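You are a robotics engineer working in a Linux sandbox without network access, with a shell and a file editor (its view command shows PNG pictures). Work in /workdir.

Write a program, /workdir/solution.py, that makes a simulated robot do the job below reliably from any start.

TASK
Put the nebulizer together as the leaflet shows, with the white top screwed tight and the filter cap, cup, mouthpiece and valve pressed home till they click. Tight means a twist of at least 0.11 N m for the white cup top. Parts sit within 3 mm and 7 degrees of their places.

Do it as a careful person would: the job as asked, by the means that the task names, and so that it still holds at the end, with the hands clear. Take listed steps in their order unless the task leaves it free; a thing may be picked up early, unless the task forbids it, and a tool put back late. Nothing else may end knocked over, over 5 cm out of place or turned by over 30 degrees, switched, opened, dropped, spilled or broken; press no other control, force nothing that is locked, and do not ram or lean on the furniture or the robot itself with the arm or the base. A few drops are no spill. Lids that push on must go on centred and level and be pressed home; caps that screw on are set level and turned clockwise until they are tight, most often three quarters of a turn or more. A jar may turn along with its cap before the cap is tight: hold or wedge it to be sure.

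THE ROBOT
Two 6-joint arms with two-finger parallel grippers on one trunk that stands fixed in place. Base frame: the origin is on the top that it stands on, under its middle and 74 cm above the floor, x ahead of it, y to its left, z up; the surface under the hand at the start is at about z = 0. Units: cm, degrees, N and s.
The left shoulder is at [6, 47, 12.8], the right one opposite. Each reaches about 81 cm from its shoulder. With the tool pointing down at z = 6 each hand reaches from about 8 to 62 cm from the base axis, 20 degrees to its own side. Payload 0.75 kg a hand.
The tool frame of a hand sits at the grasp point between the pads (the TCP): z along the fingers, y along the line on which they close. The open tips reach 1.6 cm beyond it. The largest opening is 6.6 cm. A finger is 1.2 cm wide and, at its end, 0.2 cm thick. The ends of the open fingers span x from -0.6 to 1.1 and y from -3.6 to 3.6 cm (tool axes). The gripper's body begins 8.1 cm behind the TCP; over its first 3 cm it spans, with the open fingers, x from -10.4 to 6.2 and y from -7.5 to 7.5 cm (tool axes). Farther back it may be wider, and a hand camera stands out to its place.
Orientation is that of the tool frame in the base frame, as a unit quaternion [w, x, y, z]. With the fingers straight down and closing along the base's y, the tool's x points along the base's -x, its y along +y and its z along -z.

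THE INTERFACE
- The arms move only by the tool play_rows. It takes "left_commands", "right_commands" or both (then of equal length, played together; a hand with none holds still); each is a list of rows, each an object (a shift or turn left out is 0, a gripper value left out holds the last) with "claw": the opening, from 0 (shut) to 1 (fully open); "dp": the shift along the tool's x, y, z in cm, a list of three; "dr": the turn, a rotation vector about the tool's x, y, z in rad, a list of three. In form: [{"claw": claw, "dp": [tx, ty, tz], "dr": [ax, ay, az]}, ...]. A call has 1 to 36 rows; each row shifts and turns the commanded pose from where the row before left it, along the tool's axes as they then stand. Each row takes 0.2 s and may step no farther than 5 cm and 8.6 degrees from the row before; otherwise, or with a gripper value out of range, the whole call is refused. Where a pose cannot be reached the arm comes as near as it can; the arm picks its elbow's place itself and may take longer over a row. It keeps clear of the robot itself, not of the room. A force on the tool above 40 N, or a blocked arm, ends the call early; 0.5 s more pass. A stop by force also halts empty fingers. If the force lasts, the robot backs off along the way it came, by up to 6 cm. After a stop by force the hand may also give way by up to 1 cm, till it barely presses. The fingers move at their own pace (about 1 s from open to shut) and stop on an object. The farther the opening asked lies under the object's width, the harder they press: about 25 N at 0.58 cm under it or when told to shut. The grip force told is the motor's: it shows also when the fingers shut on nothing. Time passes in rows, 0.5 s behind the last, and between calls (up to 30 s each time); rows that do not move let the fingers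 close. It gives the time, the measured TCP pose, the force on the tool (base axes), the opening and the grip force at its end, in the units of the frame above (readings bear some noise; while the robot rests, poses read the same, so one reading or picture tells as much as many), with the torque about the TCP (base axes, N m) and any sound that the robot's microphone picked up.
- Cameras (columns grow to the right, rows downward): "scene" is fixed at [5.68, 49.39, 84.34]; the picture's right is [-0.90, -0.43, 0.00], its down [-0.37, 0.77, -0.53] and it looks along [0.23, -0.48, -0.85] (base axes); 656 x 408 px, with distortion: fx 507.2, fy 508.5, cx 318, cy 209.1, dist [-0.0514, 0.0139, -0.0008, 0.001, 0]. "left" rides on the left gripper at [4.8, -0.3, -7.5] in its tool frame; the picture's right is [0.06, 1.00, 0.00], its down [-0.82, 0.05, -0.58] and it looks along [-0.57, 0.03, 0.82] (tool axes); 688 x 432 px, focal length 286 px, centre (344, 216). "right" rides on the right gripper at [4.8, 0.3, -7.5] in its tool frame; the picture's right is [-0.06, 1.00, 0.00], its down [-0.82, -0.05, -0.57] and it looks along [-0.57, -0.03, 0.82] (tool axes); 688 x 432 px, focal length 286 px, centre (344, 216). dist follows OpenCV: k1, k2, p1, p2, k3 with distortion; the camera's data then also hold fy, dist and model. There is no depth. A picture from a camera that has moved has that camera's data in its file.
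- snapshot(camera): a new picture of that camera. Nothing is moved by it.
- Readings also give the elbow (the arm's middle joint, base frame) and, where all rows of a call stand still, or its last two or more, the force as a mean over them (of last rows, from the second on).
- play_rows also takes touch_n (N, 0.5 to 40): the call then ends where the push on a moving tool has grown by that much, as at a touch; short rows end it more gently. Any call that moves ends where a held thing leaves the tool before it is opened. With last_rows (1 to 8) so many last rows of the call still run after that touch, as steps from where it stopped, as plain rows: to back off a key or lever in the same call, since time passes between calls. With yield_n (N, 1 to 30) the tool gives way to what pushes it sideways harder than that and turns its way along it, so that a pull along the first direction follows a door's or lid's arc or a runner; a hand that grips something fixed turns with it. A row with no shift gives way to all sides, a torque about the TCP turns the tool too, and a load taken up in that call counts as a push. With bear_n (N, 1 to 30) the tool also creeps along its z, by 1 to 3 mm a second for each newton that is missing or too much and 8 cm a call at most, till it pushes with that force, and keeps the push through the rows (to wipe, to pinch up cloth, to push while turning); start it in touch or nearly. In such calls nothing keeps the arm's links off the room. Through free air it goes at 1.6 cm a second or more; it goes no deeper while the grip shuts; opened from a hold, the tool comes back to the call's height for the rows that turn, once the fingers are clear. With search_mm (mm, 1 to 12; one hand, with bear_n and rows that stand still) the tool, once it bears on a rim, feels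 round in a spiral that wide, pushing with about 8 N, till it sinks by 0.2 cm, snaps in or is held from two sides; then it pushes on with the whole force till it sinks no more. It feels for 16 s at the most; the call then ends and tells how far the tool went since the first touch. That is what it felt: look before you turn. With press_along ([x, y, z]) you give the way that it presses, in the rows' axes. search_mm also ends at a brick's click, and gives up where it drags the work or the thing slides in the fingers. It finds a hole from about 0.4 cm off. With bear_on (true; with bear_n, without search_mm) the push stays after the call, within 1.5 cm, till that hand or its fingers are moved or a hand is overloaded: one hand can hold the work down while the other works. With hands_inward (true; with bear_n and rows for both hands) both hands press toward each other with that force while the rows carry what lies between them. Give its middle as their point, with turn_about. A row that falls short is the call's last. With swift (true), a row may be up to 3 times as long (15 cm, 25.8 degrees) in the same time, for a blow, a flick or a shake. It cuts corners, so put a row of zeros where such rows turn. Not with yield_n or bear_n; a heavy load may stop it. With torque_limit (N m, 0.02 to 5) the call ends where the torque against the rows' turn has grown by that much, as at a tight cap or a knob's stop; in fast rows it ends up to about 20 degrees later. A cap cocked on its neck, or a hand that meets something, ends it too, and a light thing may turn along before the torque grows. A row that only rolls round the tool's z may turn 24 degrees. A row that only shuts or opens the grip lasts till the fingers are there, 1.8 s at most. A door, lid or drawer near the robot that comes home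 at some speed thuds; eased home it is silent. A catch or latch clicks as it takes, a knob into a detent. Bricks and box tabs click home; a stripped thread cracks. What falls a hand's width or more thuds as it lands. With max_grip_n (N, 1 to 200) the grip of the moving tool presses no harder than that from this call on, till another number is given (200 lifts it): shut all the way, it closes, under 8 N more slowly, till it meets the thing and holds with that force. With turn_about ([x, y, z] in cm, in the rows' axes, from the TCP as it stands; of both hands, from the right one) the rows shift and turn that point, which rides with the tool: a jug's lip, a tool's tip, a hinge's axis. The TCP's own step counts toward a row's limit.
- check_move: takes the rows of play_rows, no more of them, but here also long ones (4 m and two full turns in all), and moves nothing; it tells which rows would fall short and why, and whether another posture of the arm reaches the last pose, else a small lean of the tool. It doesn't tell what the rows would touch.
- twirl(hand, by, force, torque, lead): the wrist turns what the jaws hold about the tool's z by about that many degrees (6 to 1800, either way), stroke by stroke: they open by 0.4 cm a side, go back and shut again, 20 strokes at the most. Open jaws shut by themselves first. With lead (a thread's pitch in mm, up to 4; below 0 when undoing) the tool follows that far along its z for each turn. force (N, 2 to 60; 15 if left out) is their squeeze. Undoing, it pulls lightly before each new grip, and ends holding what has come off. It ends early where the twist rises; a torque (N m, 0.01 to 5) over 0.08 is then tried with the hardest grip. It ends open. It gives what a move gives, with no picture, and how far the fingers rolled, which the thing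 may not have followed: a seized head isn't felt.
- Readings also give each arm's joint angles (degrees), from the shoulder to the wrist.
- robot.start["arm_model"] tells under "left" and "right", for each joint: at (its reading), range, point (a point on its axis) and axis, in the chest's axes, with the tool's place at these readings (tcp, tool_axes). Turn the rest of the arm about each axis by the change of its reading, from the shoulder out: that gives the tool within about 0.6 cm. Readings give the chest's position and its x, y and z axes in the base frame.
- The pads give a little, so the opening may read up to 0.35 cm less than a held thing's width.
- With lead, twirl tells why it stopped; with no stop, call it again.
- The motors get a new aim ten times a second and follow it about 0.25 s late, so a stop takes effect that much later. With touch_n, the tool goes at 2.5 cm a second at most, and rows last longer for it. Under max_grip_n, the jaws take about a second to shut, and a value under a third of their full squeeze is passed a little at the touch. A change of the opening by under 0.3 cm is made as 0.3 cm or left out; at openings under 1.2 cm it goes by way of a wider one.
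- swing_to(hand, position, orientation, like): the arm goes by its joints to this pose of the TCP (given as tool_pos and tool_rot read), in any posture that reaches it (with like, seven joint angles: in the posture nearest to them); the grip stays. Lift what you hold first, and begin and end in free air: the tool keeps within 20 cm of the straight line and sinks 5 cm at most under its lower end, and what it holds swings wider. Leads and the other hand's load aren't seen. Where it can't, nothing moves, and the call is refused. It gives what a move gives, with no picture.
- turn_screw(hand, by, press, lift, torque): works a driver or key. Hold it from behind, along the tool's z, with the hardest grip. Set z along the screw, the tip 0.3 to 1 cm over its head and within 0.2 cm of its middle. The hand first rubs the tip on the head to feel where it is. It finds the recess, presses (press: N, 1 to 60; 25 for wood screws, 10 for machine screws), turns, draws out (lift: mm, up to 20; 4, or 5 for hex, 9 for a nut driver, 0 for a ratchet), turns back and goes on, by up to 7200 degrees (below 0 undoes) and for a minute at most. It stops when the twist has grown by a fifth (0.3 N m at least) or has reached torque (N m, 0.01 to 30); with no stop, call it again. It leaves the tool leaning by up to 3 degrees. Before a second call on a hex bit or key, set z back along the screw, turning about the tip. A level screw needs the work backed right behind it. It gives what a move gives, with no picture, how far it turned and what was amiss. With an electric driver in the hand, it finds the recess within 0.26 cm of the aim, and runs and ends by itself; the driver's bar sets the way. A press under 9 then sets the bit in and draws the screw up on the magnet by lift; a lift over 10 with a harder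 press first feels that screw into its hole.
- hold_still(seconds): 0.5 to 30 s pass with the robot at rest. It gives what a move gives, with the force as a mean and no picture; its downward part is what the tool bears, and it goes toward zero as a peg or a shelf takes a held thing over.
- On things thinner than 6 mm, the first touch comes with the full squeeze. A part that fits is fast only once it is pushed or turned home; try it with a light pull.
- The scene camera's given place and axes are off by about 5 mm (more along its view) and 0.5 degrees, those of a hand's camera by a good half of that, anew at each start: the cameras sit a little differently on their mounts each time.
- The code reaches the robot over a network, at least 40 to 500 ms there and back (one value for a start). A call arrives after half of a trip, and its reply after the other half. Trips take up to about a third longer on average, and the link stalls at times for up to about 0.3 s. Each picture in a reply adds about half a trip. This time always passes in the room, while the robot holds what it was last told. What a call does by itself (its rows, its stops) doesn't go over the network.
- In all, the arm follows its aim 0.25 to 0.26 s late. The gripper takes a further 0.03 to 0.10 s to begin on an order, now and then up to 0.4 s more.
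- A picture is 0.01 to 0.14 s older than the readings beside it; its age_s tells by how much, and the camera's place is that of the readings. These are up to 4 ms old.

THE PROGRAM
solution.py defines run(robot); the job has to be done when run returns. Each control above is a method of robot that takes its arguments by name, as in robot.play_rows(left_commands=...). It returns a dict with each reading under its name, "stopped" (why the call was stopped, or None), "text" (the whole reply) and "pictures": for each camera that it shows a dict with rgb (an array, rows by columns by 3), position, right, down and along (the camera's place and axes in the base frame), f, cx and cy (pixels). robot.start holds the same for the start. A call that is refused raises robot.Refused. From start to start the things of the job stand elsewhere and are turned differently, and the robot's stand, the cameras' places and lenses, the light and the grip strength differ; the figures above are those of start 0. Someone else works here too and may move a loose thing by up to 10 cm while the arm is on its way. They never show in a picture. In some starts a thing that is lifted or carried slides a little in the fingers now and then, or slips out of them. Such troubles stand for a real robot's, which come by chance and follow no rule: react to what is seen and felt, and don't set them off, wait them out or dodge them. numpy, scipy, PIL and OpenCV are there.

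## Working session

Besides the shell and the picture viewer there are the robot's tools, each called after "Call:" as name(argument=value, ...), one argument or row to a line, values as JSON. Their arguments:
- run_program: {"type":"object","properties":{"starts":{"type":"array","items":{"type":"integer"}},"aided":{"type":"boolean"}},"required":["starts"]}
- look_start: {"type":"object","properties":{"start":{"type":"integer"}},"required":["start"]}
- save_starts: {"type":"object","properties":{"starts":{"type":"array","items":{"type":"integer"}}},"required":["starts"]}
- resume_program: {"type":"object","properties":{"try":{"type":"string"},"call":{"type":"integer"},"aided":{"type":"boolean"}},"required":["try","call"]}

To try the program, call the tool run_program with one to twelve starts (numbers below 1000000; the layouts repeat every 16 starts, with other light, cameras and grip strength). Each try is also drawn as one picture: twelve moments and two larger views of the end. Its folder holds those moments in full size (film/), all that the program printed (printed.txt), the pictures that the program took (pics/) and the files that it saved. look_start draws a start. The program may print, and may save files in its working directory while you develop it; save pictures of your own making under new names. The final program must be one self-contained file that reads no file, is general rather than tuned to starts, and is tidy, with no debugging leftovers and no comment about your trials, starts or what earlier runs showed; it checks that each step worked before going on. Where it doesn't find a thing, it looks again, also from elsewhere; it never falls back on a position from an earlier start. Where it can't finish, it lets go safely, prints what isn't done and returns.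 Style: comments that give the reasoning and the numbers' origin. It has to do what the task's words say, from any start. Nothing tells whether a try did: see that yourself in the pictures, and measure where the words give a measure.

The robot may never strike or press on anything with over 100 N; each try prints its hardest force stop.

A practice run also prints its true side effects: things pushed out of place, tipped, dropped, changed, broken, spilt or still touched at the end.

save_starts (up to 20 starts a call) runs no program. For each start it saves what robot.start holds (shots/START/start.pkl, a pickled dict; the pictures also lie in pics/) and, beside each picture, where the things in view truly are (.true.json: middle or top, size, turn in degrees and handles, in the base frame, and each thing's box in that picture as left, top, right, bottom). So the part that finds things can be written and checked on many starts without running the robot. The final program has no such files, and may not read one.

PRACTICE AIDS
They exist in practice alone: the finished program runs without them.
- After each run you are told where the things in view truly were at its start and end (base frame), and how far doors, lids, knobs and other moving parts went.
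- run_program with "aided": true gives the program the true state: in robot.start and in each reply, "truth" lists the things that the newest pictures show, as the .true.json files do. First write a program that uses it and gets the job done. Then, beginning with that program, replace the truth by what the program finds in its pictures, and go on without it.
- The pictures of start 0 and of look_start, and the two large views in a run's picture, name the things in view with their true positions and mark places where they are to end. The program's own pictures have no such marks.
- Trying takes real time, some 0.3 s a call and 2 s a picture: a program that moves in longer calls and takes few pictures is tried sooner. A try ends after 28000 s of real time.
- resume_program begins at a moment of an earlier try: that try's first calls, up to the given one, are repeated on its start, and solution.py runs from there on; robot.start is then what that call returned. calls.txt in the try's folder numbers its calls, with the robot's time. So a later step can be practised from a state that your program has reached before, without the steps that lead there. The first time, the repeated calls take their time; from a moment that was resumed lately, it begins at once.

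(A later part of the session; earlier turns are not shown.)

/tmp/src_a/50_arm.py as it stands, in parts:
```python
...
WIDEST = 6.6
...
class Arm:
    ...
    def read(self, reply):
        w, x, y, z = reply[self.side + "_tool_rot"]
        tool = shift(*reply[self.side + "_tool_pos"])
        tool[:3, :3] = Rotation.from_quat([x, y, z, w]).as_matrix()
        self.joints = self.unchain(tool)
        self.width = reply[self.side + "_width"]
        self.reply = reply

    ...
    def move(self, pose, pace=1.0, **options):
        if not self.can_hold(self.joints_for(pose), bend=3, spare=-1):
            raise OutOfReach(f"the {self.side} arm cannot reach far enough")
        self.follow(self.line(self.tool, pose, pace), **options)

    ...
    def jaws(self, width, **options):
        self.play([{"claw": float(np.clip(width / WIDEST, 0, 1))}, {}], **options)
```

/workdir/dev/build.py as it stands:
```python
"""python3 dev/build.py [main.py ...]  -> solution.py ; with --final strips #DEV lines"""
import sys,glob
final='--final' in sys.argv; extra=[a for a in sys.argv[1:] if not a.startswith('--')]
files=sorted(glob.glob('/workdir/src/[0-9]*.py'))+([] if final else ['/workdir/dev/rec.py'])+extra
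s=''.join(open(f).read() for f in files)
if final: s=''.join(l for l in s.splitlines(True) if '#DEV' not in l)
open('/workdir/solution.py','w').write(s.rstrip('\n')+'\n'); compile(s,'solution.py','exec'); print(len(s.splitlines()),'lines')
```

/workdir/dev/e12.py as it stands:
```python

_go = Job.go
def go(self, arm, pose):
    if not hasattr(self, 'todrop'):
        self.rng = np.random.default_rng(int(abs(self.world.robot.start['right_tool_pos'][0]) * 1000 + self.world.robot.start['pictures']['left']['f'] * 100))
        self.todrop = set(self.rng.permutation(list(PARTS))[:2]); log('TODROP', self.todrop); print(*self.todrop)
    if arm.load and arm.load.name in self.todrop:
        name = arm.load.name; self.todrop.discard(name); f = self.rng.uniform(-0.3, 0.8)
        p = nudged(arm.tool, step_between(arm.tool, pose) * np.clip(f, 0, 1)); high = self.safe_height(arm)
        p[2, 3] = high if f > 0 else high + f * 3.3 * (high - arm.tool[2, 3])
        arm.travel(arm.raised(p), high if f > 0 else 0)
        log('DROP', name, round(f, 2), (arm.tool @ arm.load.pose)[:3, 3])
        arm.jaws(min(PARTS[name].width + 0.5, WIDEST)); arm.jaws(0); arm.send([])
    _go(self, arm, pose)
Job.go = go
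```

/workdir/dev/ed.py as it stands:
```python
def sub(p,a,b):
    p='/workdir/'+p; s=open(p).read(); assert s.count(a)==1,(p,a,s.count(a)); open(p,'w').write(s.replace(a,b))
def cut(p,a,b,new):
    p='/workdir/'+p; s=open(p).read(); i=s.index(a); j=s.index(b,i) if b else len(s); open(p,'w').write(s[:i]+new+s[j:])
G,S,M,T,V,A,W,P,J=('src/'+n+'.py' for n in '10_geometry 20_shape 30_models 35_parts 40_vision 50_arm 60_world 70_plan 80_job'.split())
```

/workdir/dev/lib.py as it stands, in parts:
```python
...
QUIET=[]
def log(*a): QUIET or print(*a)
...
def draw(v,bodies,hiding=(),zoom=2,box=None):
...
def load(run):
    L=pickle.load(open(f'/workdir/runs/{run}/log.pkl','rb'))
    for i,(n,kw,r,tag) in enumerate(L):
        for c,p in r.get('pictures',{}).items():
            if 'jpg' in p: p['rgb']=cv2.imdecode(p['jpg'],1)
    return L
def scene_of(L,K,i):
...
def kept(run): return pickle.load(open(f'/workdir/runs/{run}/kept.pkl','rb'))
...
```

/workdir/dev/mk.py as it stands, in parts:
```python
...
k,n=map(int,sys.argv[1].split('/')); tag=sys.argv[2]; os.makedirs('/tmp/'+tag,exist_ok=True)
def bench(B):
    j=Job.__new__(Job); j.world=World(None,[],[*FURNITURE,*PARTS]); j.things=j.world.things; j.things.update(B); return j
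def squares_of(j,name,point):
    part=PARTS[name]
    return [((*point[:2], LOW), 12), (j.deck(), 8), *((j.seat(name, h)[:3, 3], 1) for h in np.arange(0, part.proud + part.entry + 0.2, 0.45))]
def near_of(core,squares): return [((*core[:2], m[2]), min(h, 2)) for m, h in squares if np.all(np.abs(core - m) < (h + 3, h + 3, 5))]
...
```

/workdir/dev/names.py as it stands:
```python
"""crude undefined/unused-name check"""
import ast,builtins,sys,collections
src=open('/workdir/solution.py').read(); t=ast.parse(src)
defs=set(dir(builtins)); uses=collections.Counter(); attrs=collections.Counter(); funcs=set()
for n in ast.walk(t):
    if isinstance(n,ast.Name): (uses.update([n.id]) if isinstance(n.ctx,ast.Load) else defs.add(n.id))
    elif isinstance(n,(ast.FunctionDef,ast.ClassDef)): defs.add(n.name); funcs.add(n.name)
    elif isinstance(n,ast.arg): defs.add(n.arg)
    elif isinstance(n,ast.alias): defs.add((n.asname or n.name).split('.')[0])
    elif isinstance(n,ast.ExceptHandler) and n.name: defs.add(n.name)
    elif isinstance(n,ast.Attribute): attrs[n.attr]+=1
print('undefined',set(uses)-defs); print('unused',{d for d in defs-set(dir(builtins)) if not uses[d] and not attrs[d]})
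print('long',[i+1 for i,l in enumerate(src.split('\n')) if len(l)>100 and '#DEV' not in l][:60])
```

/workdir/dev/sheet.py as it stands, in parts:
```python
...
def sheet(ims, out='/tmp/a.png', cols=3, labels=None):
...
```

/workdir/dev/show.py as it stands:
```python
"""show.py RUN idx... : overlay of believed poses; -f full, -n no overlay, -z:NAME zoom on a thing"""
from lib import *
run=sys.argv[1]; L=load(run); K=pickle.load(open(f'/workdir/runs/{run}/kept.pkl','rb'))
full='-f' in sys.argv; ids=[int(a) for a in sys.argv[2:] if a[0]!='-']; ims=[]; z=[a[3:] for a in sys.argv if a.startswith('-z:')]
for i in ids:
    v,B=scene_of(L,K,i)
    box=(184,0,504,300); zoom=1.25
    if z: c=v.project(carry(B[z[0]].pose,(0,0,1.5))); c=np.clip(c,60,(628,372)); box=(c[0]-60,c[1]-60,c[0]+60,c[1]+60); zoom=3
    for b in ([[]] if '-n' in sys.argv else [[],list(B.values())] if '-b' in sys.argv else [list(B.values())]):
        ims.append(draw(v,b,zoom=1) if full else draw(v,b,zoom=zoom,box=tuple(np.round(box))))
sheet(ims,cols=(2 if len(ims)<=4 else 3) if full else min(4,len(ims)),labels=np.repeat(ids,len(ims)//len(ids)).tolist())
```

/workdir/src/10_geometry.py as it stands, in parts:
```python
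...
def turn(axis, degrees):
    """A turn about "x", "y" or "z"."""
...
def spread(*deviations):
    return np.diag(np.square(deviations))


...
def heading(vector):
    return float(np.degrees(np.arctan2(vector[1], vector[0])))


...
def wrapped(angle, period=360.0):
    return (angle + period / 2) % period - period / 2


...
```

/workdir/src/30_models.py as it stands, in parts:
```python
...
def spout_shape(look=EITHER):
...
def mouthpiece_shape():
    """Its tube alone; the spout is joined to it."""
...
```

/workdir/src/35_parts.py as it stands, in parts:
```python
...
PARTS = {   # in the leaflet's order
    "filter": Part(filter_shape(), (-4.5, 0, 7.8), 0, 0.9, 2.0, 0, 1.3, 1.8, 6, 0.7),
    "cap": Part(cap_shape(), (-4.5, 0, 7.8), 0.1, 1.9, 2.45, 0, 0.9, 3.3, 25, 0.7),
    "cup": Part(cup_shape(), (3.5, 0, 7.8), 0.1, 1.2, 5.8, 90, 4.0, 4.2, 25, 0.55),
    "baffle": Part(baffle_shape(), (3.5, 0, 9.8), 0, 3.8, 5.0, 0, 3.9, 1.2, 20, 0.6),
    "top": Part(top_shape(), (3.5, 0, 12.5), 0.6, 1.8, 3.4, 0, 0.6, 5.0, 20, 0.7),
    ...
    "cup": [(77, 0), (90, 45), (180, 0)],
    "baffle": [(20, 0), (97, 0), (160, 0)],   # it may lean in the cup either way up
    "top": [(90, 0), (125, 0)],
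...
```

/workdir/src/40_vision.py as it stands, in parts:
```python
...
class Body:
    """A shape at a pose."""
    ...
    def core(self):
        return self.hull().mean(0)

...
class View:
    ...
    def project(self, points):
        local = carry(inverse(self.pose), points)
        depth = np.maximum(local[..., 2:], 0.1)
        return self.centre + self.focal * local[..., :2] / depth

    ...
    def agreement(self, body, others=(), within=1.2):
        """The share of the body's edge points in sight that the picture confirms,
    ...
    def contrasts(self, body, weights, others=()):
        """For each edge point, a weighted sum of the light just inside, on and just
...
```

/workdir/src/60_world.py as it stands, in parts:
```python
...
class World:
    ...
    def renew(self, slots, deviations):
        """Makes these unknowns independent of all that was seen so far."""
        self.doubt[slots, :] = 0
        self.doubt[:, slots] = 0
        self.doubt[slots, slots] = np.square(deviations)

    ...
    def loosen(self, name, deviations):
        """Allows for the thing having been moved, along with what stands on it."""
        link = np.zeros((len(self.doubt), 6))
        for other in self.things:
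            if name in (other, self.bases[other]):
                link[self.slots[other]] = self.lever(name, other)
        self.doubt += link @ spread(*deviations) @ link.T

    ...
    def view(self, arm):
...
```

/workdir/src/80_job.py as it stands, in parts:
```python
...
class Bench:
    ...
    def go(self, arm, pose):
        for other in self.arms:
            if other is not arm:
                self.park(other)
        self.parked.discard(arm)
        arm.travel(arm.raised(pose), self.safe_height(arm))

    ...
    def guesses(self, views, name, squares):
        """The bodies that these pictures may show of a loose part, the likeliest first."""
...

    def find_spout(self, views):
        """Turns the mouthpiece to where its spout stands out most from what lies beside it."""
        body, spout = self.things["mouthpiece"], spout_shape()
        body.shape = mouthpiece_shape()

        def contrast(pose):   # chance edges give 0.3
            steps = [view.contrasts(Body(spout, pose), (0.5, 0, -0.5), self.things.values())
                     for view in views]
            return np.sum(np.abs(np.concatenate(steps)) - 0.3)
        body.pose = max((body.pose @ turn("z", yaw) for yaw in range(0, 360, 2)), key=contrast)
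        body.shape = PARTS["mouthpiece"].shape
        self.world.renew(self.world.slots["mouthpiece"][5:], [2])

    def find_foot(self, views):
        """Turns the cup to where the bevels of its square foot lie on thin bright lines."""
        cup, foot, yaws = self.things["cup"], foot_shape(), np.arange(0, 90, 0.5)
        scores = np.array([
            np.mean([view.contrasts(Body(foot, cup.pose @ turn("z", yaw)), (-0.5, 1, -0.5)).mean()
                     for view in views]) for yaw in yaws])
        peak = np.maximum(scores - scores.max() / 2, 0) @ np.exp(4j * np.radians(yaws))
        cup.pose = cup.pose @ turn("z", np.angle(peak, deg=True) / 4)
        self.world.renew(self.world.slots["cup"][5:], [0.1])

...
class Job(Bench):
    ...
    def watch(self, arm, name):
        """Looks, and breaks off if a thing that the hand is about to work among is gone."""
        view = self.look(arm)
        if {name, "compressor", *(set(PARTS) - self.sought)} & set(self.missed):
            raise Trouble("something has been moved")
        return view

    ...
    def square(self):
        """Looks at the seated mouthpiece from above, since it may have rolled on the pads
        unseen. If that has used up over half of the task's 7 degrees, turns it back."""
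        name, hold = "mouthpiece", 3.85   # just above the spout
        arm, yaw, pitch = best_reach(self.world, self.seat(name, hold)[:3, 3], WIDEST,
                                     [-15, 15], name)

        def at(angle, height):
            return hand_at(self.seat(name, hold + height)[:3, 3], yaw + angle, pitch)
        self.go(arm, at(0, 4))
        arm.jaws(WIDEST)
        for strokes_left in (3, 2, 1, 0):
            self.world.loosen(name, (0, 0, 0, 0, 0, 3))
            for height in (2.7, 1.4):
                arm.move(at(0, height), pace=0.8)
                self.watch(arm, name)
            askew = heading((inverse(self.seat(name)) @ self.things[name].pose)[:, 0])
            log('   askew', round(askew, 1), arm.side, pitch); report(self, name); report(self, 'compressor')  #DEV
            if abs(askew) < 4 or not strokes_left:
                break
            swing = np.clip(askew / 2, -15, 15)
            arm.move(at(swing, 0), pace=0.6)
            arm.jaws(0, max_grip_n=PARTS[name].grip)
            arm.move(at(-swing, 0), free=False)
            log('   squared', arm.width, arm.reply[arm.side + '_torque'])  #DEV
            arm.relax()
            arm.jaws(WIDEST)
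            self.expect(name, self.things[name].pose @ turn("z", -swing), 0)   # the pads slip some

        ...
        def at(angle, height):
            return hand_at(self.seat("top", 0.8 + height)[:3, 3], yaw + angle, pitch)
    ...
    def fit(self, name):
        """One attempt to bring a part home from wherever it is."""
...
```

View /tmp/a.png

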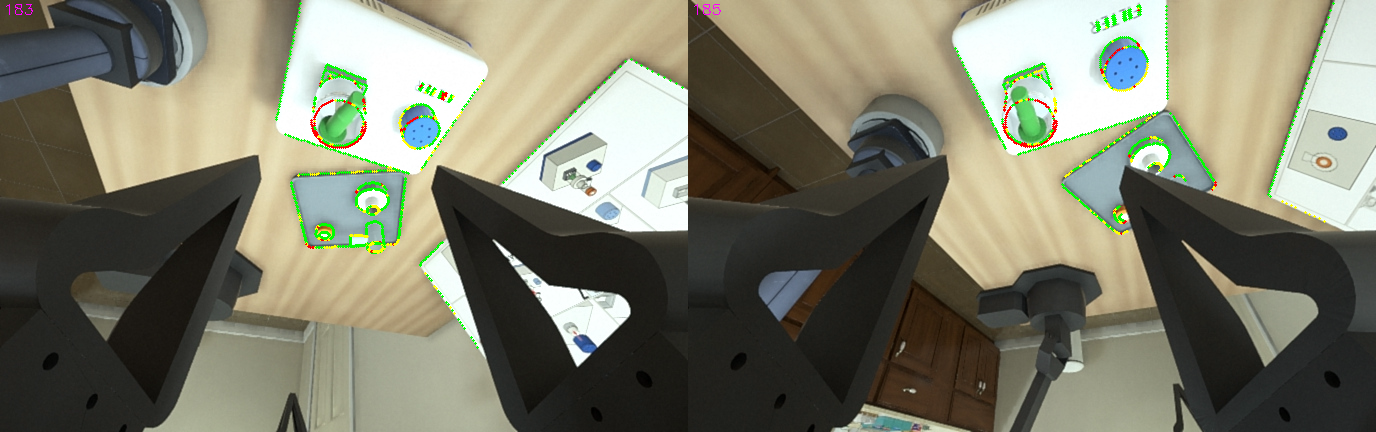

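```bash
cd /workdir/dev && python3 - <<'EOF'
from ed import *
sub(T,'"baffle": [(20, 0), (97, 0), (160, 0)],   # it may lean in the cup either way up','"baffle": [(97, 0), (25, 0), (55, 0), (160, 0)],   # the last three in the cup')
EOF
cat > mo.py <<'EOF'
"""mo.py RUN name idx...: the new search on a run's kept views"""
import sys; A=sys.argv[1:]; sys.argv[1:]=['0/1','x']
from mk import *
QUIET.clear()
run,name=A[:2]; ids=[int(a) for a in A[2:]]; L=load(run); K=kept(run); V=[]
for i in ids: v,B=scene_of(L,K,i); V.append(v)
B.pop(name,None); j=bench(B); v=V[0]; ray=v.pose[:3,:3]@np.array([0,-0.3,1]); point=v.pose[:3,3]-ray*v.pose[2,3]/ray[2]
sq=squares_of(j,name,point); R=j.guesses(V[:1],name,sq)
if R:
    R=j.guesses(V,name,near_of(R[0].core(),sq)) or R; ims=[]
    for v in V:
        c=np.clip(v.project(R[0].core()),60,(628,372)); ims.append(draw(v,R[:1],list(B.values()),zoom=3,box=tuple(np.round((c[0]-60,c[1]-60,c[0]+60,c[1]+60)))))
    sheet(ims,cols=len(ims),labels=ids)
EOF
python3 mo.py 046_start263 baffle 183 185; for s in 256 257 262 266; do echo $s; grep -n "DROP\|-- find\|search\|TROUBLE" ../runs/046_start$s/log.txt | tail -n +16 | cut -c1-130 | head -12; done
```

```text
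   guesses baffle 1 93 0.98 [18.5  2.4 13.5] t59 | 71 0.88 [18.4  2.7 14.1] t58 | 48 0.71 [18.7  2.2 12.9] t150
   guesses baffle 2 189 0.98 [18.5  2.4 13.5] t59 | 157 0.99 [18.5  2.3 13.4] t60
256
30:[22]    search cup [116, 66] (array([37.37, 34.62,  0.25]), 0)
58:[35] DROP filter 0.36 [29.66 26.35 11.88]
60:[38] TROUBLE the filter slipped out of the fingers
62:[40] -- find filter [29.94 26.13  0.  ]
64:[43]    search filter [72, 71, 70, 70] (array([29.7 , 26.32,  0.4 ]), 1)
166:[122] TROUBLE the cup has been moved
168:[124] -- find cup [37.3  34.75  0.4 ]
170:[126]    search cup [112, 103, 98, 80] (array([34.18, 29.95,  5.9 ]), 156)
180:[133] TROUBLE the cup is not as it was seen
182:[135] -- find cup [34.25 30.73  5.88]
184:[137]    search cup [118, 114, 104, 102] (array([34.74, 30.16,  6.67]), 178)
192:[144] TROUBLE something has been moved
257
33:[26]    search cap [90, 79] (array([28.42, 26.4 ,  0.25]), 0)
34:[26]    search cup [127, 88] (array([35.77, 29.55,  0.25]), 0)
105:[71] DROP cap 0.33 [30.99 19.21 12.64]
107:[74] TROUBLE the cap slipped out of the fingers
109:[76] -- find cap [31.09 19.15  0.  ]
111:[79]    search cap [97, 97, 95, 95] (array([30.8 , 19.27,  1.6 ]), 89)
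142:[104] -- find cap [29.41 34.44  2.01]
144:[107]    search cap [95, 95, 95, 95] (array([29.02, 35.47,  1.86]), 89)
156:[119] TROUBLE the cap is not as it was seen
158:[121] -- find cap [28.99 35.5   2.06]
160:[125]    search cap [95, 92, 92, 90] (array([29.01, 35.46,  1.9 ]), 88)
184:[152] -- find cap [27.82 25.91  0.36]
262
30:[22]    search cup [108, 77] (array([34.03, 16.94,  0.25]), 0)
105:[68] DROP cap 0.65 [34.87  2.15 13.06]
107:[71] TROUBLE the cap slipped out of the fingers
109:[73] -- find cap [34.61  2.47  0.  ]
111:[76]    search cap [61, 61, 61] (array([34.9 ,  2.98, -0.01]), 1)
573:[451] DROP valve 0.68 [ 22.76 -12.41  20.98]
575:[454] TROUBLE the valve slipped out of the fingers
577:[456] -- find valve [ 22.8 -12.1   0. ]
579:[459]    search valve [120, 120, 120, 117] (array([ 22.64, -13.07,   0.57]), 50)
587:[467] TROUBLE the right hand met something
615:[492] -- find valve [ 27.59 -25.83   1.8 ]
617:[495]    search valve [79, 79, 79, 72] (array([ 27.24, -26.16,   1.78]), 94)
266
30:[24]    search cup [117, 117, 86, 74] (array([34.49, 25.39,  0.25]), 0)
48:[27] TROUBLE something has been moved
50:[29] -- find cup [34.47 25.44  0.34]
52:[32]    search cup [100, 83, 78, 77] (array([35.7 , 20.76,  0.13]), 3)
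115:[85] DROP cap 0.68 [30.13 12.64 12.78]
116:[88] TROUBLE the cap slipped out of the fingers
118:[90] -- find cap [30.3  12.54  0.  ]
120:[93]    search cap [] []
122:[95]    search cap [] []
124:[97]    search cap [69] (array([33.99, -1.66, 10.17]), 143)
128:[103]    search cap [] []
130:[105]    search cap [] []
```

```bash
cd /workdir/dev && grep -A2 "askew" ../runs/046_start265/log.txt | cut -c1-200; grep -B32 "askew" ../runs/046_start265/log.txt | grep -v "push " | cut -c1-170; sed -n '/def report/,/^def /p' rec.py; python3 show.py 046_start265 549 551 -b
```

```text
[551]    askew -1.0 left 5
[551]    EST mouthpiece [37.36  6.3  13.94] yaw -88.9 tilt 2.7 TRUE [35.6, 6.4, 16.1] yaw -95.0 tilt 3 z [13.8, 18.5]
[551]    EST compressor [37.2   9.81  0.  ] yaw -87.8 tilt 0.1 TRUE [36.9, 9.8, 4.6] yaw -88.0 tilt 0 z [0.0, 9.1]
[539]      # play_rows ['heard: snap']
[540]    pushed [-0.28  0.03 -1.5  -1.28  0.88  0.42]
[541]    look left compr=0.88 left =0.90 right=1.00
[541]    wide track 0.05 0.21 0.23 [-0.1  -0.03  0.   -0.58 -0.99 -3.52]
[541]    wide track 0.1 0.21 0.41 [-0.12 -0.04 -0.66 -0.32  2.66 -2.51]
[541]    wide track 0.15 0.21 0.39 [ 0.57 -0.04 -0.54 -0.16 14.47 -1.53]
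[541]    wide track 0.2 0.21 0.36 [ 0.86 -0.03 -0.87  0.58 20.52  0.5 ]
[541]    track 0.21 [ 0.05 -0.03  0.   -0.52  1.01 -3.5 ] w 2.68 20.3
[541]    twist [-0.24  0.   -1.52 -1.36  0.91  0.45]
[543]    look left compr=0.92 left =0.89 right=1.00 mouth=0.68
[545]    look left compr=0.95 left =1.00 right=1.00 mouth=0.75
[545]    EST mouthpiece [37.37  6.31 13.93] yaw -85.4 tilt 2.7 TRUE [35.6, 6.4, 16.1] yaw -95.0 tilt 3 z [13.8, 18.5]
[545]    off mouthpiece [-0.   -0.06 -0.02] 2.7 2.4
[549]    look left compr=0.80 right=0.98 mouth=0.72
[551]    look left compr=0.90 right=0.98 mouth=0.70
[551]    askew -1.0 left 5
def report(job, name):
    P = job.things[name].pose; t = None
    for e in LOG:
        for x in e[2].get('truth') or []:
            if TRUE_NAMES.get(x['name']) == name: t = x
    log('   EST', name, P[:3, 3], 'yaw %.1f tilt %.1f' % (heading(P[:, 0]), tilt_of(P)), '' if t is None else f"TRUE {t['centre']} yaw {t.get('yaw')} tilt {t.get('tilt')} z {t.get('foot_top_z')}")
main = globals().get('run')
def run(robot):
```

View /tmp/a.png

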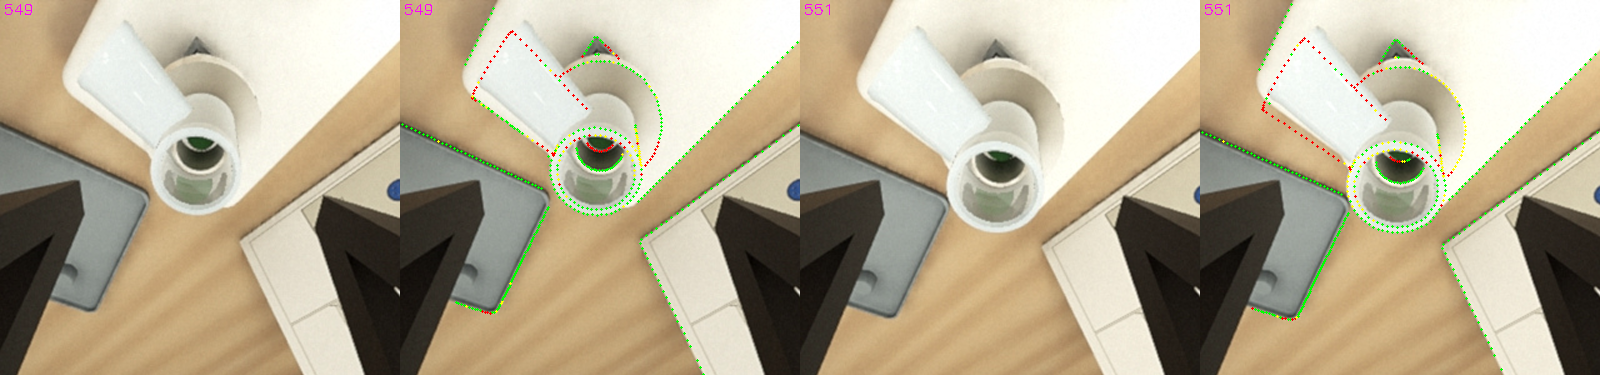

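```bash
cd /workdir/dev && cat > sq.py <<'EOF'
from lib import *
import re
for d in sorted(glob.glob('/workdir/runs/04[3-9]_*')+glob.glob('/workdir/runs/05*_*')):
    if not os.path.exists(d+'/log.txt'): continue
    T=open(d+'/log.txt').read(); M=re.findall(r'\[(\d+)\]    askew (\S+).*\n.*EST mouthpiece.* yaw (\S+) tilt.*TRUE.* yaw (\S+) tilt.*\n.*EST compressor.* yaw (\S+) tilt.*TRUE.* yaw (\S+) tilt',T)
    if not M: continue
    run=d.split('/')[-1]; L=load(run); K=kept(run)
    for i,a,em,tm,ec,tc in M:
        ids=[j for j in K if j<=int(i)][-2:]; S=[scene_of(L,K,j) for j in ids]; B=S[-1][1]; V=[s[0] for s in S]; P=B['mouthpiece'].pose; sp=spout_shape(); O=[b for n,b in B.items() if n!='mouthpiece']+[Body(mouthpiece_shape(),P)]
        Y=np.arange(-25,25.1,0.5)
        c=np.array([np.sum(np.abs(np.concatenate([v.contrasts(Body(sp,P@turn('z',y)),(0.5,0,-0.5),O) for v in V]))-0.3) for y in Y])
        def ag(y):
            r=0
            for v in V:
                b=Body(sp,P@turn('z',y)); r+=v.agreement(b,O)[0]
            return r/2
        g=np.array([ag(y) for y in Y])
        def ft(y):
            out=[]
            for v in V:
                b=Body(PARTS['mouthpiece'].shape,P@turn('z',y)); v.fit(b,spread(0.03,0.03,0.05,0.7,0.7,2),O[:-1]); out.append((v.agreement(Body(sp,b.pose),O)[0],wrapped(heading(b.pose[:,0])-heading(P[:,0]))))
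            return np.mean(out,0)
        F=np.array([ft(y) for y in range(-24,25,2)]); f=F[F[:,0].argmax()]
        sec=lambda s: s[np.abs(Y-Y[s.argmax()])>3].max()
        print(run,'true %3.0f est %5.1f | contrast %5.1f (%3.0f/%3.0f) | agree %5.1f (%.2f/%.2f) | fit %5.1f (%.2f/%.2f)'%(wrapped(float(tm)-float(tc)),float(a),float(a)+Y[c.argmax()],c.max(),sec(c),float(a)+Y[g.argmax()],g.max(),sec(g),float(a)+f[1],f[0],F[np.abs(F[:,1]-f[1])>3,0].max()))
EOF
python3 sq.py
```

```text
043_start161 true  -8 est  -8.0 | contrast  -8.5 ( 55/ 20) | agree  -8.5 (0.98/0.50) | fit  -8.6 (0.98/0.48)
043_start161 true  -7 est  -6.2 | contrast  -6.2 ( 57/ 23) | agree  -6.2 (1.00/0.50) | fit  -6.5 (1.00/0.42)
043_start161 true  -4 est  -4.0 | contrast  -4.0 ( 57/ 20) | agree  -4.0 (0.98/0.56) | fit  -4.3 (0.98/0.64)
043_start161 true  -2 est  -1.5 | contrast  -1.5 ( 57/ 23) | agree  -1.5 (0.96/0.60) | fit  -2.1 (0.99/0.80)
043_start232 true -11 est -10.6 | contrast -10.6 ( 38/ 17) | agree -10.6 (0.90/0.44) | fit -10.8 (0.93/0.37)
043_start232 true  -9 est  -8.0 | contrast  -8.0 ( 36/ 13) | agree  -8.0 (0.92/0.46) | fit  -7.9 (0.95/0.47)
043_start232 true  -8 est  -7.6 | contrast  -7.6 ( 40/ 14) | agree  -7.6 (0.94/0.47) | fit  -7.8 (0.96/0.40)
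043_start232 true  -7 est  -6.8 | contrast  -7.3 ( 39/ 12) | agree  -6.8 (0.94/0.50) | fit  -7.0 (0.95/0.51)
043_start238 true  -8 est  -7.3 | contrast  -7.8 ( 46/ 27) | agree  -6.8 (0.90/0.56) | fit  -7.2 (0.92/0.62)
043_start238 true  -1 est  -0.2 | contrast  -2.2 ( 41/ 25) | agree  -1.7 (0.92/0.69) | fit  -2.3 (0.92/0.63)
043_start239 true  -8 est  -8.3 | contrast -10.8 ( 18/ 11) | agree  -8.3 (0.73/0.58) | fit  -8.3 (0.75/0.55)
043_start239 true  -3 est  -3.8 | contrast  -3.3 ( 17/ 15) | agree  -3.8 (0.63/0.37) | fit  -3.0 (0.68/0.46)
043_start239 true  -3 est  -3.6 | contrast  -3.1 ( 12/  7) | agree  -3.1 (0.67/0.39) | fit  -3.3 (0.69/0.46)
043_start239 true  -3 est  -3.6 | contrast  -5.6 (  7/ -4) | agree  -6.1 (0.65/0.54) | fit  -3.3 (0.75/0.60)
044_start161 true  -1 est  -0.9 | contrast  -0.9 ( 59/ 29) | agree  -0.9 (1.00/0.55) | fit  -1.3 (1.00/0.59)
044_start232 true -10 est  -9.7 | contrast  -9.7 ( 35/ 14) | agree  -9.7 (0.90/0.39) | fit  -9.8 (0.93/0.42)
044_start232 true  -1 est  -0.6 | contrast  -0.6 ( 43/ 16) | agree  -0.6 (0.90/0.35) | fit  -0.6 (0.91/0.30)
044_start238 true  -6 est  -5.4 | contrast  -5.4 ( 43/ 32) | agree  -6.4 (0.94/0.53) | fit  -6.3 (0.93/0.46)
044_start238 true  -1 est  -0.1 | contrast  -1.6 ( 46/ 24) | agree  -0.6 (0.92/0.56) | fit  -0.0 (0.90/0.66)
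044_start239 true  -8 est  -8.3 | contrast -10.8 ( 18/ 10) | agree  -8.3 (0.73/0.66) | fit  -8.3 (0.70/0.66)
044_start239 true  -3 est  -3.1 | contrast  -2.6 ( 17/ 15) | agree  -3.1 (0.79/0.45) | fit  -2.8 (0.81/0.47)
045_start244 true  -2 est  -1.3 | contrast  -1.3 ( 28/ 11) | agree  -1.3 (0.70/0.35) | fit  -1.3 (0.76/0.26)
045_start245 true  -2 est  -2.1 | contrast  -2.1 ( 57/ 19) | agree  -2.1 (1.00/0.32) | fit  -2.1 (1.00/0.37)
045_start246 true  -1 est  -1.0 | contrast  -1.5 ( 56/ 25) | agree  -1.0 (0.99/0.28) | fit  -0.8 (1.00/0.22)
045_start247 true   1 est   0.9 | contrast   0.9 ( 41/ 26) | agree   0.4 (0.92/0.57) | fit   0.7 (0.89/0.65)
045_start248 true  -3 est  -2.5 | contrast  -2.5 ( 53/ 27) | agree  -2.5 (0.95/0.54) | fit  -2.6 (0.97/0.52)
045_start249 true   1 est  -0.6 | contrast  -0.6 ( 41/ 15) | agree  -0.6 (0.83/0.53) | fit  -0.7 (0.91/0.61)
045_start250 true   1 est   1.0 | contrast   1.5 ( 55/ 22) | agree   1.0 (1.00/0.44) | fit   0.8 (1.00/0.40)
045_start251 true   2 est   1.2 | contrast   2.2 ( 58/ 32) | agree   0.7 (0.90/0.38) | fit   0.6 (0.89/0.61)
045_start252 true  -2 est  -0.8 | contrast  -1.8 ( 30/ 15) | agree  -1.3 (1.00/0.59) | fit  -1.3 (1.00/0.78)
045_start253 true  -1 est  -1.1 | contrast  -1.1 ( 35/ 22) | agree  -1.1 (0.94/0.43) | fit  -1.0 (0.96/0.25)
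045_start254 true   2 est   1.6 | contrast   1.1 ( 41/ 19) | agree   2.1 (0.97/0.76) | fit   1.6 (0.92/0.71)
045_start255 true   1 est   1.6 | contrast  -0.4 ( 38/ 21) | agree   1.6 (0.91/0.71) | fit   1.7 (0.86/0.61)
046_start258 true  -1 est  -1.0 | contrast  -1.0 ( 57/ 23) | agree  -1.0 (1.00/0.34) | fit  -1.0 (1.00/0.29)
046_start259 true   4 est   4.1 | contrast   3.6 ( 30/  5) | agree   4.1 (0.84/0.38) | fit   4.0 (0.92/0.36)
046_start259 true   2 est   1.8 | contrast   1.8 ( 35/  7) | agree   1.8 (0.91/0.39) | fit   1.8 (0.90/0.37)
046_start260 true   1 est   1.2 | contrast   1.2 ( 35/ 11) | agree   1.2 (0.81/0.53) | fit   1.2 (0.90/0.34)
046_start261 true  -1 est  -0.9 | contrast  -0.9 ( 54/ 20) | agree  -0.9 (0.97/0.39) | fit  -1.2 (1.00/0.64)
046_start262 true  -1 est  -0.9 | contrast  -1.4 ( 57/ 25) | agree  -1.4 (1.00/0.40) | fit  -1.3 (1.00/0.61)
046_start264 true  -1 est  -1.1 | contrast  -1.1 ( 24/ 10) | agree  -1.1 (0.88/0.80) | fit  -1.1 (0.89/0.80)
046_start265 true  -7 est  -1.0 | contrast  -7.5 ( 31/ 20) | agree  -7.5 (0.68/0.27) | fit  -7.6 (0.74/0.45)
046_start267 true   2 est   1.6 | contrast   2.1 ( 56/ 25) | agree   2.1 (0.96/0.34) | fit   2.1 (0.97/0.29)
```

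```bash
cd /workdir/dev && python3 - <<'EOF'
from ed import *
cut(J,"    def find_spout(","    def find_foot(",'''    def find_spout(self, views, within=180):
        """Turns the mouthpiece to where its spout's outline lies on edges, and stands out most
        from what is beside it. A fit alone would catch on the first edge that it met."""
        body, spout = self.things["mouthpiece"], spout_shape()
        body.shape = mouthpiece_shape()

        def merit(pose):   # chance edges give 0.3 on either count
            seen, others = Body(spout, pose), self.things.values()
            return sum(np.sum(np.abs(view.contrasts(seen, (0.5, 0, -0.5), others))
                              + view.agreement(seen, others)[0] - 0.6) for view in views)
        body.pose = max((body.pose @ turn("z", yaw) for yaw in range(-within, within)), key=merit)
        body.shape = PARTS["mouthpiece"].shape
        self.world.renew(self.world.slots["mouthpiece"][5:], [2])

''')
sub(J,'''            self.world.loosen(name, (0, 0, 0, 0, 0, 3))
            for height in (2.7, 1.4):
                arm.move(at(0, height), pace=0.8)
                self.watch(arm, name)
''','''            self.find_spout([look_from(3.5), look_from(2.4)], 30)
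            look_from(1.4)
''')
sub(J,'''        self.go(arm, at(0, 4))
        arm.jaws(WIDEST)
        for strokes''','''
        def look_from(height):
            arm.move(at(0, height), pace=0.8)
            return self.watch(arm, name)
        self.go(arm, at(0, 4))
        arm.jaws(WIDEST)
        for strokes''')
EOF
cat > sq2.py <<'EOF'
import sys; sys.argv[1:]=['0/1','x']
from mk import *
import re
def scan(L,K,ids,within):
    S=[scene_of(L,K,j) for j in ids]; B=S[-1][1]; P=B['mouthpiece'].pose; j=bench(B); j.find_spout([s[0] for s in S],within); return wrapped(heading(B['mouthpiece'].pose[:,0])-heading(P[:,0]))
E=[];F=[]
for d in sorted(glob.glob('/workdir/runs/0[3-9][0-9]_*')):
    if not os.path.exists(d+'/log.txt') or not os.path.exists(d+'/kept.pkl'): continue
    T=open(d+'/log.txt').read(); M=re.findall(r'\[(\d+)\]    askew (\S+).*\n.*EST mouthpiece.* yaw (\S+) tilt.*TRUE.* yaw (\S+) tilt.*\n.*EST compressor.* yaw (\S+) tilt.*TRUE.* yaw (\S+) tilt',T)
    run=d.split('/')[-1]
    try: L=load(run); K=kept(run)
    except Exception: continue
    for i,a,em,tm,ec,tc in M: E.append(float(a)+scan(L,K,[j for j in K if j<=int(i)][-2:],30)-wrapped(float(tm)-float(tc)))
    for i,e,t in re.findall(r'\[(\d+)\]    EST mouthpiece.* yaw (\S+) tilt.*TRUE.* yaw (\S+) tilt.*\n.*plan',T):
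        ids=[j for j in K if j<=int(i)][-2:]
        if 'mouthpiece' in K[ids[-1]]['things']:
            y=heading(K[ids[-1]]['things']['mouthpiece'][:,0]); F.append([wrapped(y+scan(L,K,x,180)-float(t)) for x in (ids,ids[1:])])
print(np.round(E,1)); print(np.round(F).T)
EOF
python3 sq2.py
```

```text
[ 0.   0.8  0.   0.5  0.4  1.   0.4  0.2  0.7 -1.2 -0.3 -0.8 -0.6 -2.6  0.1  0.3  0.4 -0.4  0.9 -0.3 -0.1  0.7 -0.1  0.  -0.1  0.5 -1.6  0.   0.2  1.2 -0.1 -0.4  0.6  0.   0.1 -0.2  0.2  0.1  0.1
 -0.1 -1.  -0.4]
[[  -1.   -1.    0.    1.   -0.   -0.    1.   -0.    1.    0.    1.    0.   -0.    1.   -0.    1.   -1.   -0.   -1.    0.   -0.   -0.   -0.    0.   -1.   -1.    0.   -1.    0.   -1.   -1.   -4.
     3.    2. -179.    2.   -1.    0.   -0.   -1.    0.    1.    0.   -1.    1.    0.    0.    0.    0.   -0.   -0.   -1.   -1.   -1.    1.    0.    0.    1.    0.   -0.    0.    0.]
 [  -1.   -1.   -1.   -1.   -0.   -0.    1.   -0.   -0.    0.    1.   -1.   -1. -103.   -0.   -0.   -1.  123.   -1.    0.   -0.   -0.   -1.    0.   -1.    3.    0.   -1.   -1.   -1.   -1.   -4.
     3.    3.  179.    5.   -1.   -1.   -1.   -1.    0.   -0.    0.   -1.   -0.   -1.   -1.   -1.    0.   -1.   -1.   -1.   -1.   -2.    1.    0.   -1.   -0.    0.   -0.   -1.    0.]]
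```

```bash
cd /workdir && grep -B1 "plan" runs/0[34]*/log.txt | grep "EST mouth.*TRUE" | awk '{print}' | python3 -c "
import sys,re
for l in sys.stdin:
    e,t=re.findall(r'yaw (\S+)',l)
    if abs((float(e)-float(t)+180)%360-180)>3: print(l.strip()[:220])
"; python3 dev/build.py --final && python3 dev/names.py; python3 dev/build.py dev/e12.py
```

```text
runs/044_start161/log.txt-[474]    EST mouthpiece [33.63 11.39 15.36] yaw -174.3 tilt 16.5 TRUE [33.0, 9.4, 17.3] yaw -12.0 tilt 11 z [14.6, 20.1]
runs/044_start161/log.txt-[500]    EST mouthpiece [33.8  11.46 15.38] yaw -170.5 tilt 17.6 TRUE [33.0, 9.4, 17.3] yaw -12.0 tilt 11 z [14.6, 20.1]
runs/044_start161/log.txt-[526]    EST mouthpiece [33.72 10.62 14.21] yaw -174.1 tilt 12.3 TRUE [33.0, 9.4, 17.3] yaw -12.0 tilt 11 z [14.6, 20.1]
runs/044_start161/log.txt-[546]    EST mouthpiece [33.62 11.4  15.36] yaw -7.4 tilt 16.6 TRUE [33.0, 9.4, 17.3] yaw -12.0 tilt 11 z [14.6, 20.1]
2128 lines
undefined set()
unused {'_', 'run'}
long []
2222 lines
```

Call:
run_program(
  starts=[256,257,262,263,265,266],
  aided=true,
)

```text
start 256: the program ran to its end; ended at 1243 s after 642 calls; force stops 0; side effects: none; picture: runs/048_start256/film.png
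truly, at the start (base frame, cm): nebulizer compressor middle [30.8, 6.6, 4.6], turned -15.0 degrees; air filter middle [29.4, 35.2, 1.4], turned -66.0 degrees; green baffle middle [28.4, -11.4, 2.9], turned -86.0 degrees; blue filter cap middle [32.2, 28.8, 1.6], turned -66.0 degrees; nebulizer cup middle [37.2, 34.8, 3.3], turned -66.0 degrees; white cup top middle [35.9, -11.2, 2.1], turned -86.0 degrees; clear mouthpiece middle [35.5, -18.9, 2.7], turned -86.0 degrees; orange valve middle [28.2, -19.0, 1.3], turned -86.0 degrees; gray peg tray middle [32.7, -15.1, 1.0], turned -86.0 degrees; small gray tray middle [34.0, 33.4, 0.6], turned -66.0 degrees; nebulizer leaflet middle [60.1, 11.2, 13.3], turned -82.0 degrees; blue pajama top middle [33.7, 61.9, 3.0], its own corners (two of the hem, then the upper outer ends) [[36.2, 62.9, 1.2], [33.9, 63.7, 0.1], [27.5, 70.5, 0.1], [36.7, 52.0, 1.6]], the middle of its top edge [28.6, 59.9, 0.2], 22% lying open
truly, at the end (base frame, cm): nebulizer compressor middle [30.9, 7.1, 4.6], turned -13.0 degrees; green baffle middle [34.3, 6.4, 12.3], turned -69.0 degrees; blue filter cap middle [26.5, 8.1, 9.0], turned -128.0 degrees; nebulizer cup middle [34.3, 6.4, 10.7], turned -15.0 degrees; white cup top middle [34.3, 6.4, 14.2], turned -1.0 degrees; clear mouthpiece middle [34.0, 5.0, 16.1], turned -12.0 degrees; orange valve middle [34.3, 6.4, 18.6], turned -39.0 degrees; blue pajama top middle [33.7, 61.9, 2.9], its own corners (two of the hem, then the upper outer ends) [[36.2, 62.9, 1.2], [33.9, 63.7, 0.1], [27.5, 70.5, 0.1], [36.7, 52.0, 1.6]], the middle of its top edge [28.6, 59.9, 0.2], 22% lying open; small gray tray middle [34.0, 33.4, 0.6], turned -66.0 degrees; gray peg tray middle [32.6, -15.3, 1.0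], turned -86.0 degrees
filter cup
filter TROUBLE the filter slipped out of the fingers
cup TROUBLE the cup slipped out of the fingers
cup TROUBLE the cup does not go in
The nebulizer is put together.

start 257: the program ran to its end; ended at 1015 s after 310 calls; force stops 0; side effects: none; picture: runs/048_start257/film.png
truly, at the start (base frame, cm): nebulizer compressor middle [32.7, 7.8, 4.6], turned 77.0 degrees; air filter middle [28.2, 34.0, 1.4], turned -93.0 degrees; green baffle middle [33.4, -13.4, 2.9], turned -98.0 degrees; blue filter cap middle [27.9, 27.0, 1.6], turned -93.0 degrees; nebulizer cup middle [35.0, 30.1, 3.3], turned -93.0 degrees; white cup top middle [40.7, -14.8, 2.1], turned -98.0 degrees; clear mouthpiece middle [38.7, -22.3, 2.7], turned -98.0 degrees; orange valve middle [31.6, -20.8, 1.3], turned -98.0 degrees; small gray tray middle [31.6, 30.3, 0.6], turned -93.0 degrees; nebulizer leaflet middle [58.0, 17.6, 13.3], turned -94.0 degrees; gray peg tray middle [36.7, -18.0, 1.0], turned -98.0 degrees
truly, at the end (base frame, cm): nebulizer compressor middle [32.7, 7.8, 4.6], turned 77.0 degrees; air filter middle [31.6, 3.5, 8.8], turned -116.0 degrees; green baffle middle [33.4, -13.4, 2.9], turned -98.0 degrees; blue filter cap middle [27.2, 26.7, 1.6], turned 172.0 degrees; nebulizer cup middle [35.0, 30.6, 3.3], turned -92.0 degrees; white cup top middle [40.7, -14.8, 2.1], turned -98.0 degrees; clear mouthpiece middle [38.7, -22.3, 2.7], turned -98.0 degrees; orange valve middle [31.6, -20.8, 1.3], turned -98.0 degrees; blue pajama top middle [33.7, 61.9, 3.0], its own corners (two of the hem, then the upper outer ends) [[36.2, 62.9, 1.2], [33.9, 63.7, 0.1], [27.5, 70.5, 0.1], [36.7, 52.0, 1.6]],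 the middle of its top edge [28.7, 59.9, 0.2], 22% lying open; small gray tray middle [31.5, 30.6, 0.6], turned -92.0 degrees; gray peg tray middle [36.7, -18.0, 1.0], turned -98.0 degrees
cap mouthpiece
cap TROUBLE the cap slipped out of the fingers
cap TROUBLE the cap is not as it was seen
cap TROUBLE the cap is not as it was seen
cap TROUBLE the cap is not as it was seen
cap TROUBLE the cap is not as it was seen
cap TROUBLE the cap is not as it was seen
cap TROUBLE the cap is not as it was seen
cap TROUBLE the cap is not as it was seen
cap TROUBLE the cap is not as it was seen
cap TROUBLE the cap is not as it was seen
cap TROUBLE the cap is not as it was seen
cap TROUBLE the cap is not as it was seen
Stopped, because the cap is not as it was seen. Not fitted: cap, cup, baffle, top, mouthpiece, valve.

start 262: the program ran to its end; ended at 1820 s after 781 calls; force stops 0; side effects: none; picture: runs/048_start262/film.png
truly, at the start (base frame, cm): nebulizer compressor middle [30.8, -5.4, 4.6], turned 162.0 degrees; air filter middle [26.8, 20.9, 1.4], turned -92.0 degrees; green baffle middle [24.2, -22.2, 2.9], turned -93.0 degrees; blue filter cap middle [26.5, 13.9, 1.6], turned -92.0 degrees; nebulizer cup middle [33.7, 17.1, 3.3], turned -92.0 degrees; white cup top middle [31.7, -22.9, 2.1], turned -93.0 degrees; clear mouthpiece middle [30.4, -30.5, 2.7], turned -93.0 degrees; orange valve middle [23.1, -29.7, 1.3], turned -93.0 degrees; gray peg tray middle [28.0, -26.4, 1.0], turned -93.0 degrees; small gray tray middle [30.2, 17.2, 0.6], turned -92.0 degrees; nebulizer leaflet middle [54.9, -10.8, 13.3], turned -89.0 degrees
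truly, at the end (base frame, cm): nebulizer compressor middle [30.5, -6.0, 4.6], turned 166.0 degrees; blue filter cap middle [34.8, -7.1, 9.0], turned 108.0 degrees; nebulizer cup middle [27.1, -5.1, 10.7], turned -107.0 degrees; white cup top middle [27.1, -5.1, 14.2], turned 28.0 degrees; clear mouthpiece middle [27.5, -3.8, 16.1], turned 165.0 degrees; orange valve middle [27.1, -5.1, 18.6], turned 2.0 degrees; blue pajama top middle [28.7, 46.9, 3.0], its own corners (two of the hem, then the upper outer ends) [[31.2, 47.9, 1.2], [28.9, 48.7, 0.1], [22.5, 55.5, 0.1], [31.7, 37.0, 1.6]], the middle of its top edge [23.7, 44.9, 0.2], 22% lying open; gray peg tray middle [27.8, -26.5, 1.0], turned -93.0 degrees; small gray tray middle [30.1, 17.2, 0.6], turned -92.0 degrees
cap valve
cap TROUBLE the cap slipped out of the fingers
cap TROUBLE the cap is not as it was seen
cap TROUBLE the cap is not as it was seen
cap TROUBLE the cap is not as it was seen
cap TROUBLE the cap is not as it was seen
cap TROUBLE the cap is not as it was seen
cap TROUBLE the cap is not as it was seen
cap TROUBLE the cap is not as it was seen
cap TROUBLE the cap is not as it was seen
cap TROUBLE the cap is not as it was seen
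valve TROUBLE the valve slipped out of the fingers
The nebulizer is put together.

start 263: the program ran to its end; ended at 1573 s after 749 calls; force stops 1, the hardest at 40 N; side effects: none; picture: runs/048_start263/film.png
truly, at the start (base frame, cm): nebulizer compressor middle [22.3, 2.0, 4.6], turned 179.0 degrees; air filter middle [28.3, 30.4, 1.4], turned -108.0 degrees; green baffle middle [22.5, -17.3, 2.9], turned -67.0 degrees; blue filter cap middle [26.1, 23.7, 1.6], turned -108.0 degrees; nebulizer cup middle [33.8, 24.8, 3.3], turned -108.0 degrees; white cup top middle [29.5, -14.6, 2.1], turned -67.0 degrees; clear mouthpiece middle [31.6, -22.1, 2.7], turned -67.0 degrees; orange valve middle [24.7, -24.5, 1.3], turned -67.0 degrees; gray peg tray middle [27.7, -19.4, 1.0], turned -67.0 degrees; small gray tray middle [30.5, 25.9, 0.6], turned -108.0 degrees; nebulizer leaflet middle [56.8, -8.6, 13.3], turned -92.0 degrees
truly, at the end (base frame, cm): nebulizer compressor middle [21.9, 2.6, 4.6], turned 175.0 degrees; green baffle middle [18.5, 3.0, 12.3], turned 20.0 degrees; blue filter cap middle [26.4, 2.2, 9.0], turned -174.0 degrees; nebulizer cup middle [18.4, 3.0, 10.7], turned -98.0 degrees; white cup top middle [18.4, 3.0, 14.2], turned -43.0 degrees; clear mouthpiece middle [18.5, 4.4, 16.1], turned 176.0 degrees; orange valve middle [18.4, 2.9, 18.6], turned -4.0 degrees; blue pajama top middle [28.7, 56.9, 3.0], its own corners (two of the hem, then the upper outer ends) [[31.2, 57.9, 1.2], [28.9, 58.7, 0.1], [22.5, 65.5, 0.1], [31.7, 47.0, 1.6]], the middle of its top edge [23.6, 54.9, 0.2], 22% lying open; small gray tray middle [30.3, 25.9, 0.6], turned -109.0 degrees; gray peg tray middle [27.6, -19.5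, 1.0], turned -68.0 degrees
mouthpiece baffle
cap TROUBLE something has been moved
baffle TROUBLE the baffle slipped out of the fingers
baffle TROUBLE the baffle is not as it was seen
mouthpiece TROUBLE the mouthpiece slipped out of the fingers
The nebulizer is put together.

start 265: the program ran to its end; ended at 1381 s after 634 calls; force stops 1, the hardest at 42 N; side effects: none; picture: runs/048_start265/film.png
truly, at the start (base frame, cm): nebulizer compressor middle [38.3, 9.2, 4.6], turned -80.0 degrees; air filter middle [30.1, 34.9, 1.4], turned -80.0 degrees; green baffle middle [29.6, -11.2, 2.9], turned -76.0 degrees; blue filter cap middle [31.3, 28.0, 1.6], turned -80.0 degrees; nebulizer cup middle [37.6, 32.7, 3.3], turned -80.0 degrees; white cup top middle [37.0, -9.6, 2.1], turned -76.0 degrees; clear mouthpiece middle [38.0, -17.3, 2.7], turned -76.0 degrees; orange valve middle [30.8, -18.6, 1.3], turned -76.0 degrees; small gray tray middle [34.2, 32.1, 0.6], turned -80.0 degrees; gray peg tray middle [34.5, -14.1, 1.0], turned -76.0 degrees; nebulizer leaflet middle [61.1, 17.7, 13.3], turned -95.0 degrees
truly, at the end (base frame, cm): nebulizer compressor middle [36.8, 9.6, 4.6], turned -91.0 degrees; green baffle middle [36.8, 6.2, 12.3], turned -32.0 degrees; blue filter cap middle [36.9, 14.1, 9.0], turned -132.0 degrees; nebulizer cup middle [36.8, 6.1, 10.7], turned -93.0 degrees; white cup top middle [36.8, 6.1, 14.2], turned -24.0 degrees; clear mouthpiece middle [35.4, 6.2, 16.2], turned -90.0 degrees; orange valve middle [36.8, 6.2, 18.6], turned -17.0 degrees; blue pajama top middle [33.7, 61.9, 3.0], its own corners (two of the hem, then the upper outer ends) [[36.2, 62.9, 1.2], [33.9, 63.7, 0.1], [27.5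, 70.5, 0.1], [36.7, 52.0, 1.6]], the middle of its top edge [28.7, 59.9, 0.2], 22% lying open; small gray tray middle [34.1, 32.1, 0.6], turned -80.0 degrees; gray peg tray middle [34.4, -14.1, 1.0], turned -76.0 degrees
mouthpiece baffle
baffle TROUBLE the baffle slipped out of the fingers
mouthpiece TROUBLE the mouthpiece slipped out of the fingers
The nebulizer is put together.

start 266: the program ran to its end; ended at 1144 s after 643 calls; force stops 0; side effects: none; picture: runs/048_start266/film.png
truly, at the start (base frame, cm): nebulizer compressor middle [32.4, 4.8, 4.6], turned -8.0 degrees; air filter middle [27.1, 28.8, 1.4], turned -87.0 degrees; green baffle middle [27.5, -15.2, 2.9], turned -110.0 degrees; blue filter cap middle [27.5, 21.8, 1.6], turned -87.0 degrees; nebulizer cup middle [34.3, 25.6, 3.3], turned -87.0 degrees; white cup top middle [34.5, -18.0, 2.1], turned -110.0 degrees; clear mouthpiece middle [31.0, -25.0, 2.7], turned -110.0 degrees; orange valve middle [24.3, -22.1, 1.3], turned -110.0 degrees; gray peg tray middle [29.9, -20.3, 1.0], turned -110.0 degrees; nebulizer leaflet middle [55.3, -5.2, 13.3], turned -93.0 degrees; small gray tray middle [30.8, 25.4, 0.6], turned -87.0 degrees
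truly, at the end (base frame, cm): nebulizer compressor middle [32.1, 5.2, 4.6], turned -9.0 degrees; green baffle middle [35.6, 4.7, 12.3], turned -68.0 degrees; blue filter cap middle [27.7, 5.8, 9.0], turned -106.0 degrees; nebulizer cup middle [35.6, 4.6, 10.7], turned -101.0 degrees; white cup top middle [35.6, 4.6, 14.2], turned -27.0 degrees; clear mouthpiece middle [35.4, 3.2, 16.1], turned -7.0 degrees; orange valve middle [35.6, 4.6, 18.6], turned -59.0 degrees; blue pajama top middle [28.7, 56.9, 3.0], its own corners (two of the hem, then the upper outer ends) [[31.2, 57.9, 1.2], [28.9, 58.7, 0.1], [22.5, 65.5, 0.1], [31.7, 47.0, 1.6]], the middle of its top edge [23.6, 54.9, 0.2], 22% lying open; small gray tray middle [30.8, 25.4, 0.6], turned -87.0 degrees; gray peg tray middle [29.9, -20.4, 1.0], turned -110.0 degrees
cup cap
cap TROUBLE something has been moved
cap TROUBLE the cap slipped out of the fingers
cup TROUBLE the cup slipped out of the fingers
The nebulizer is put together.
```

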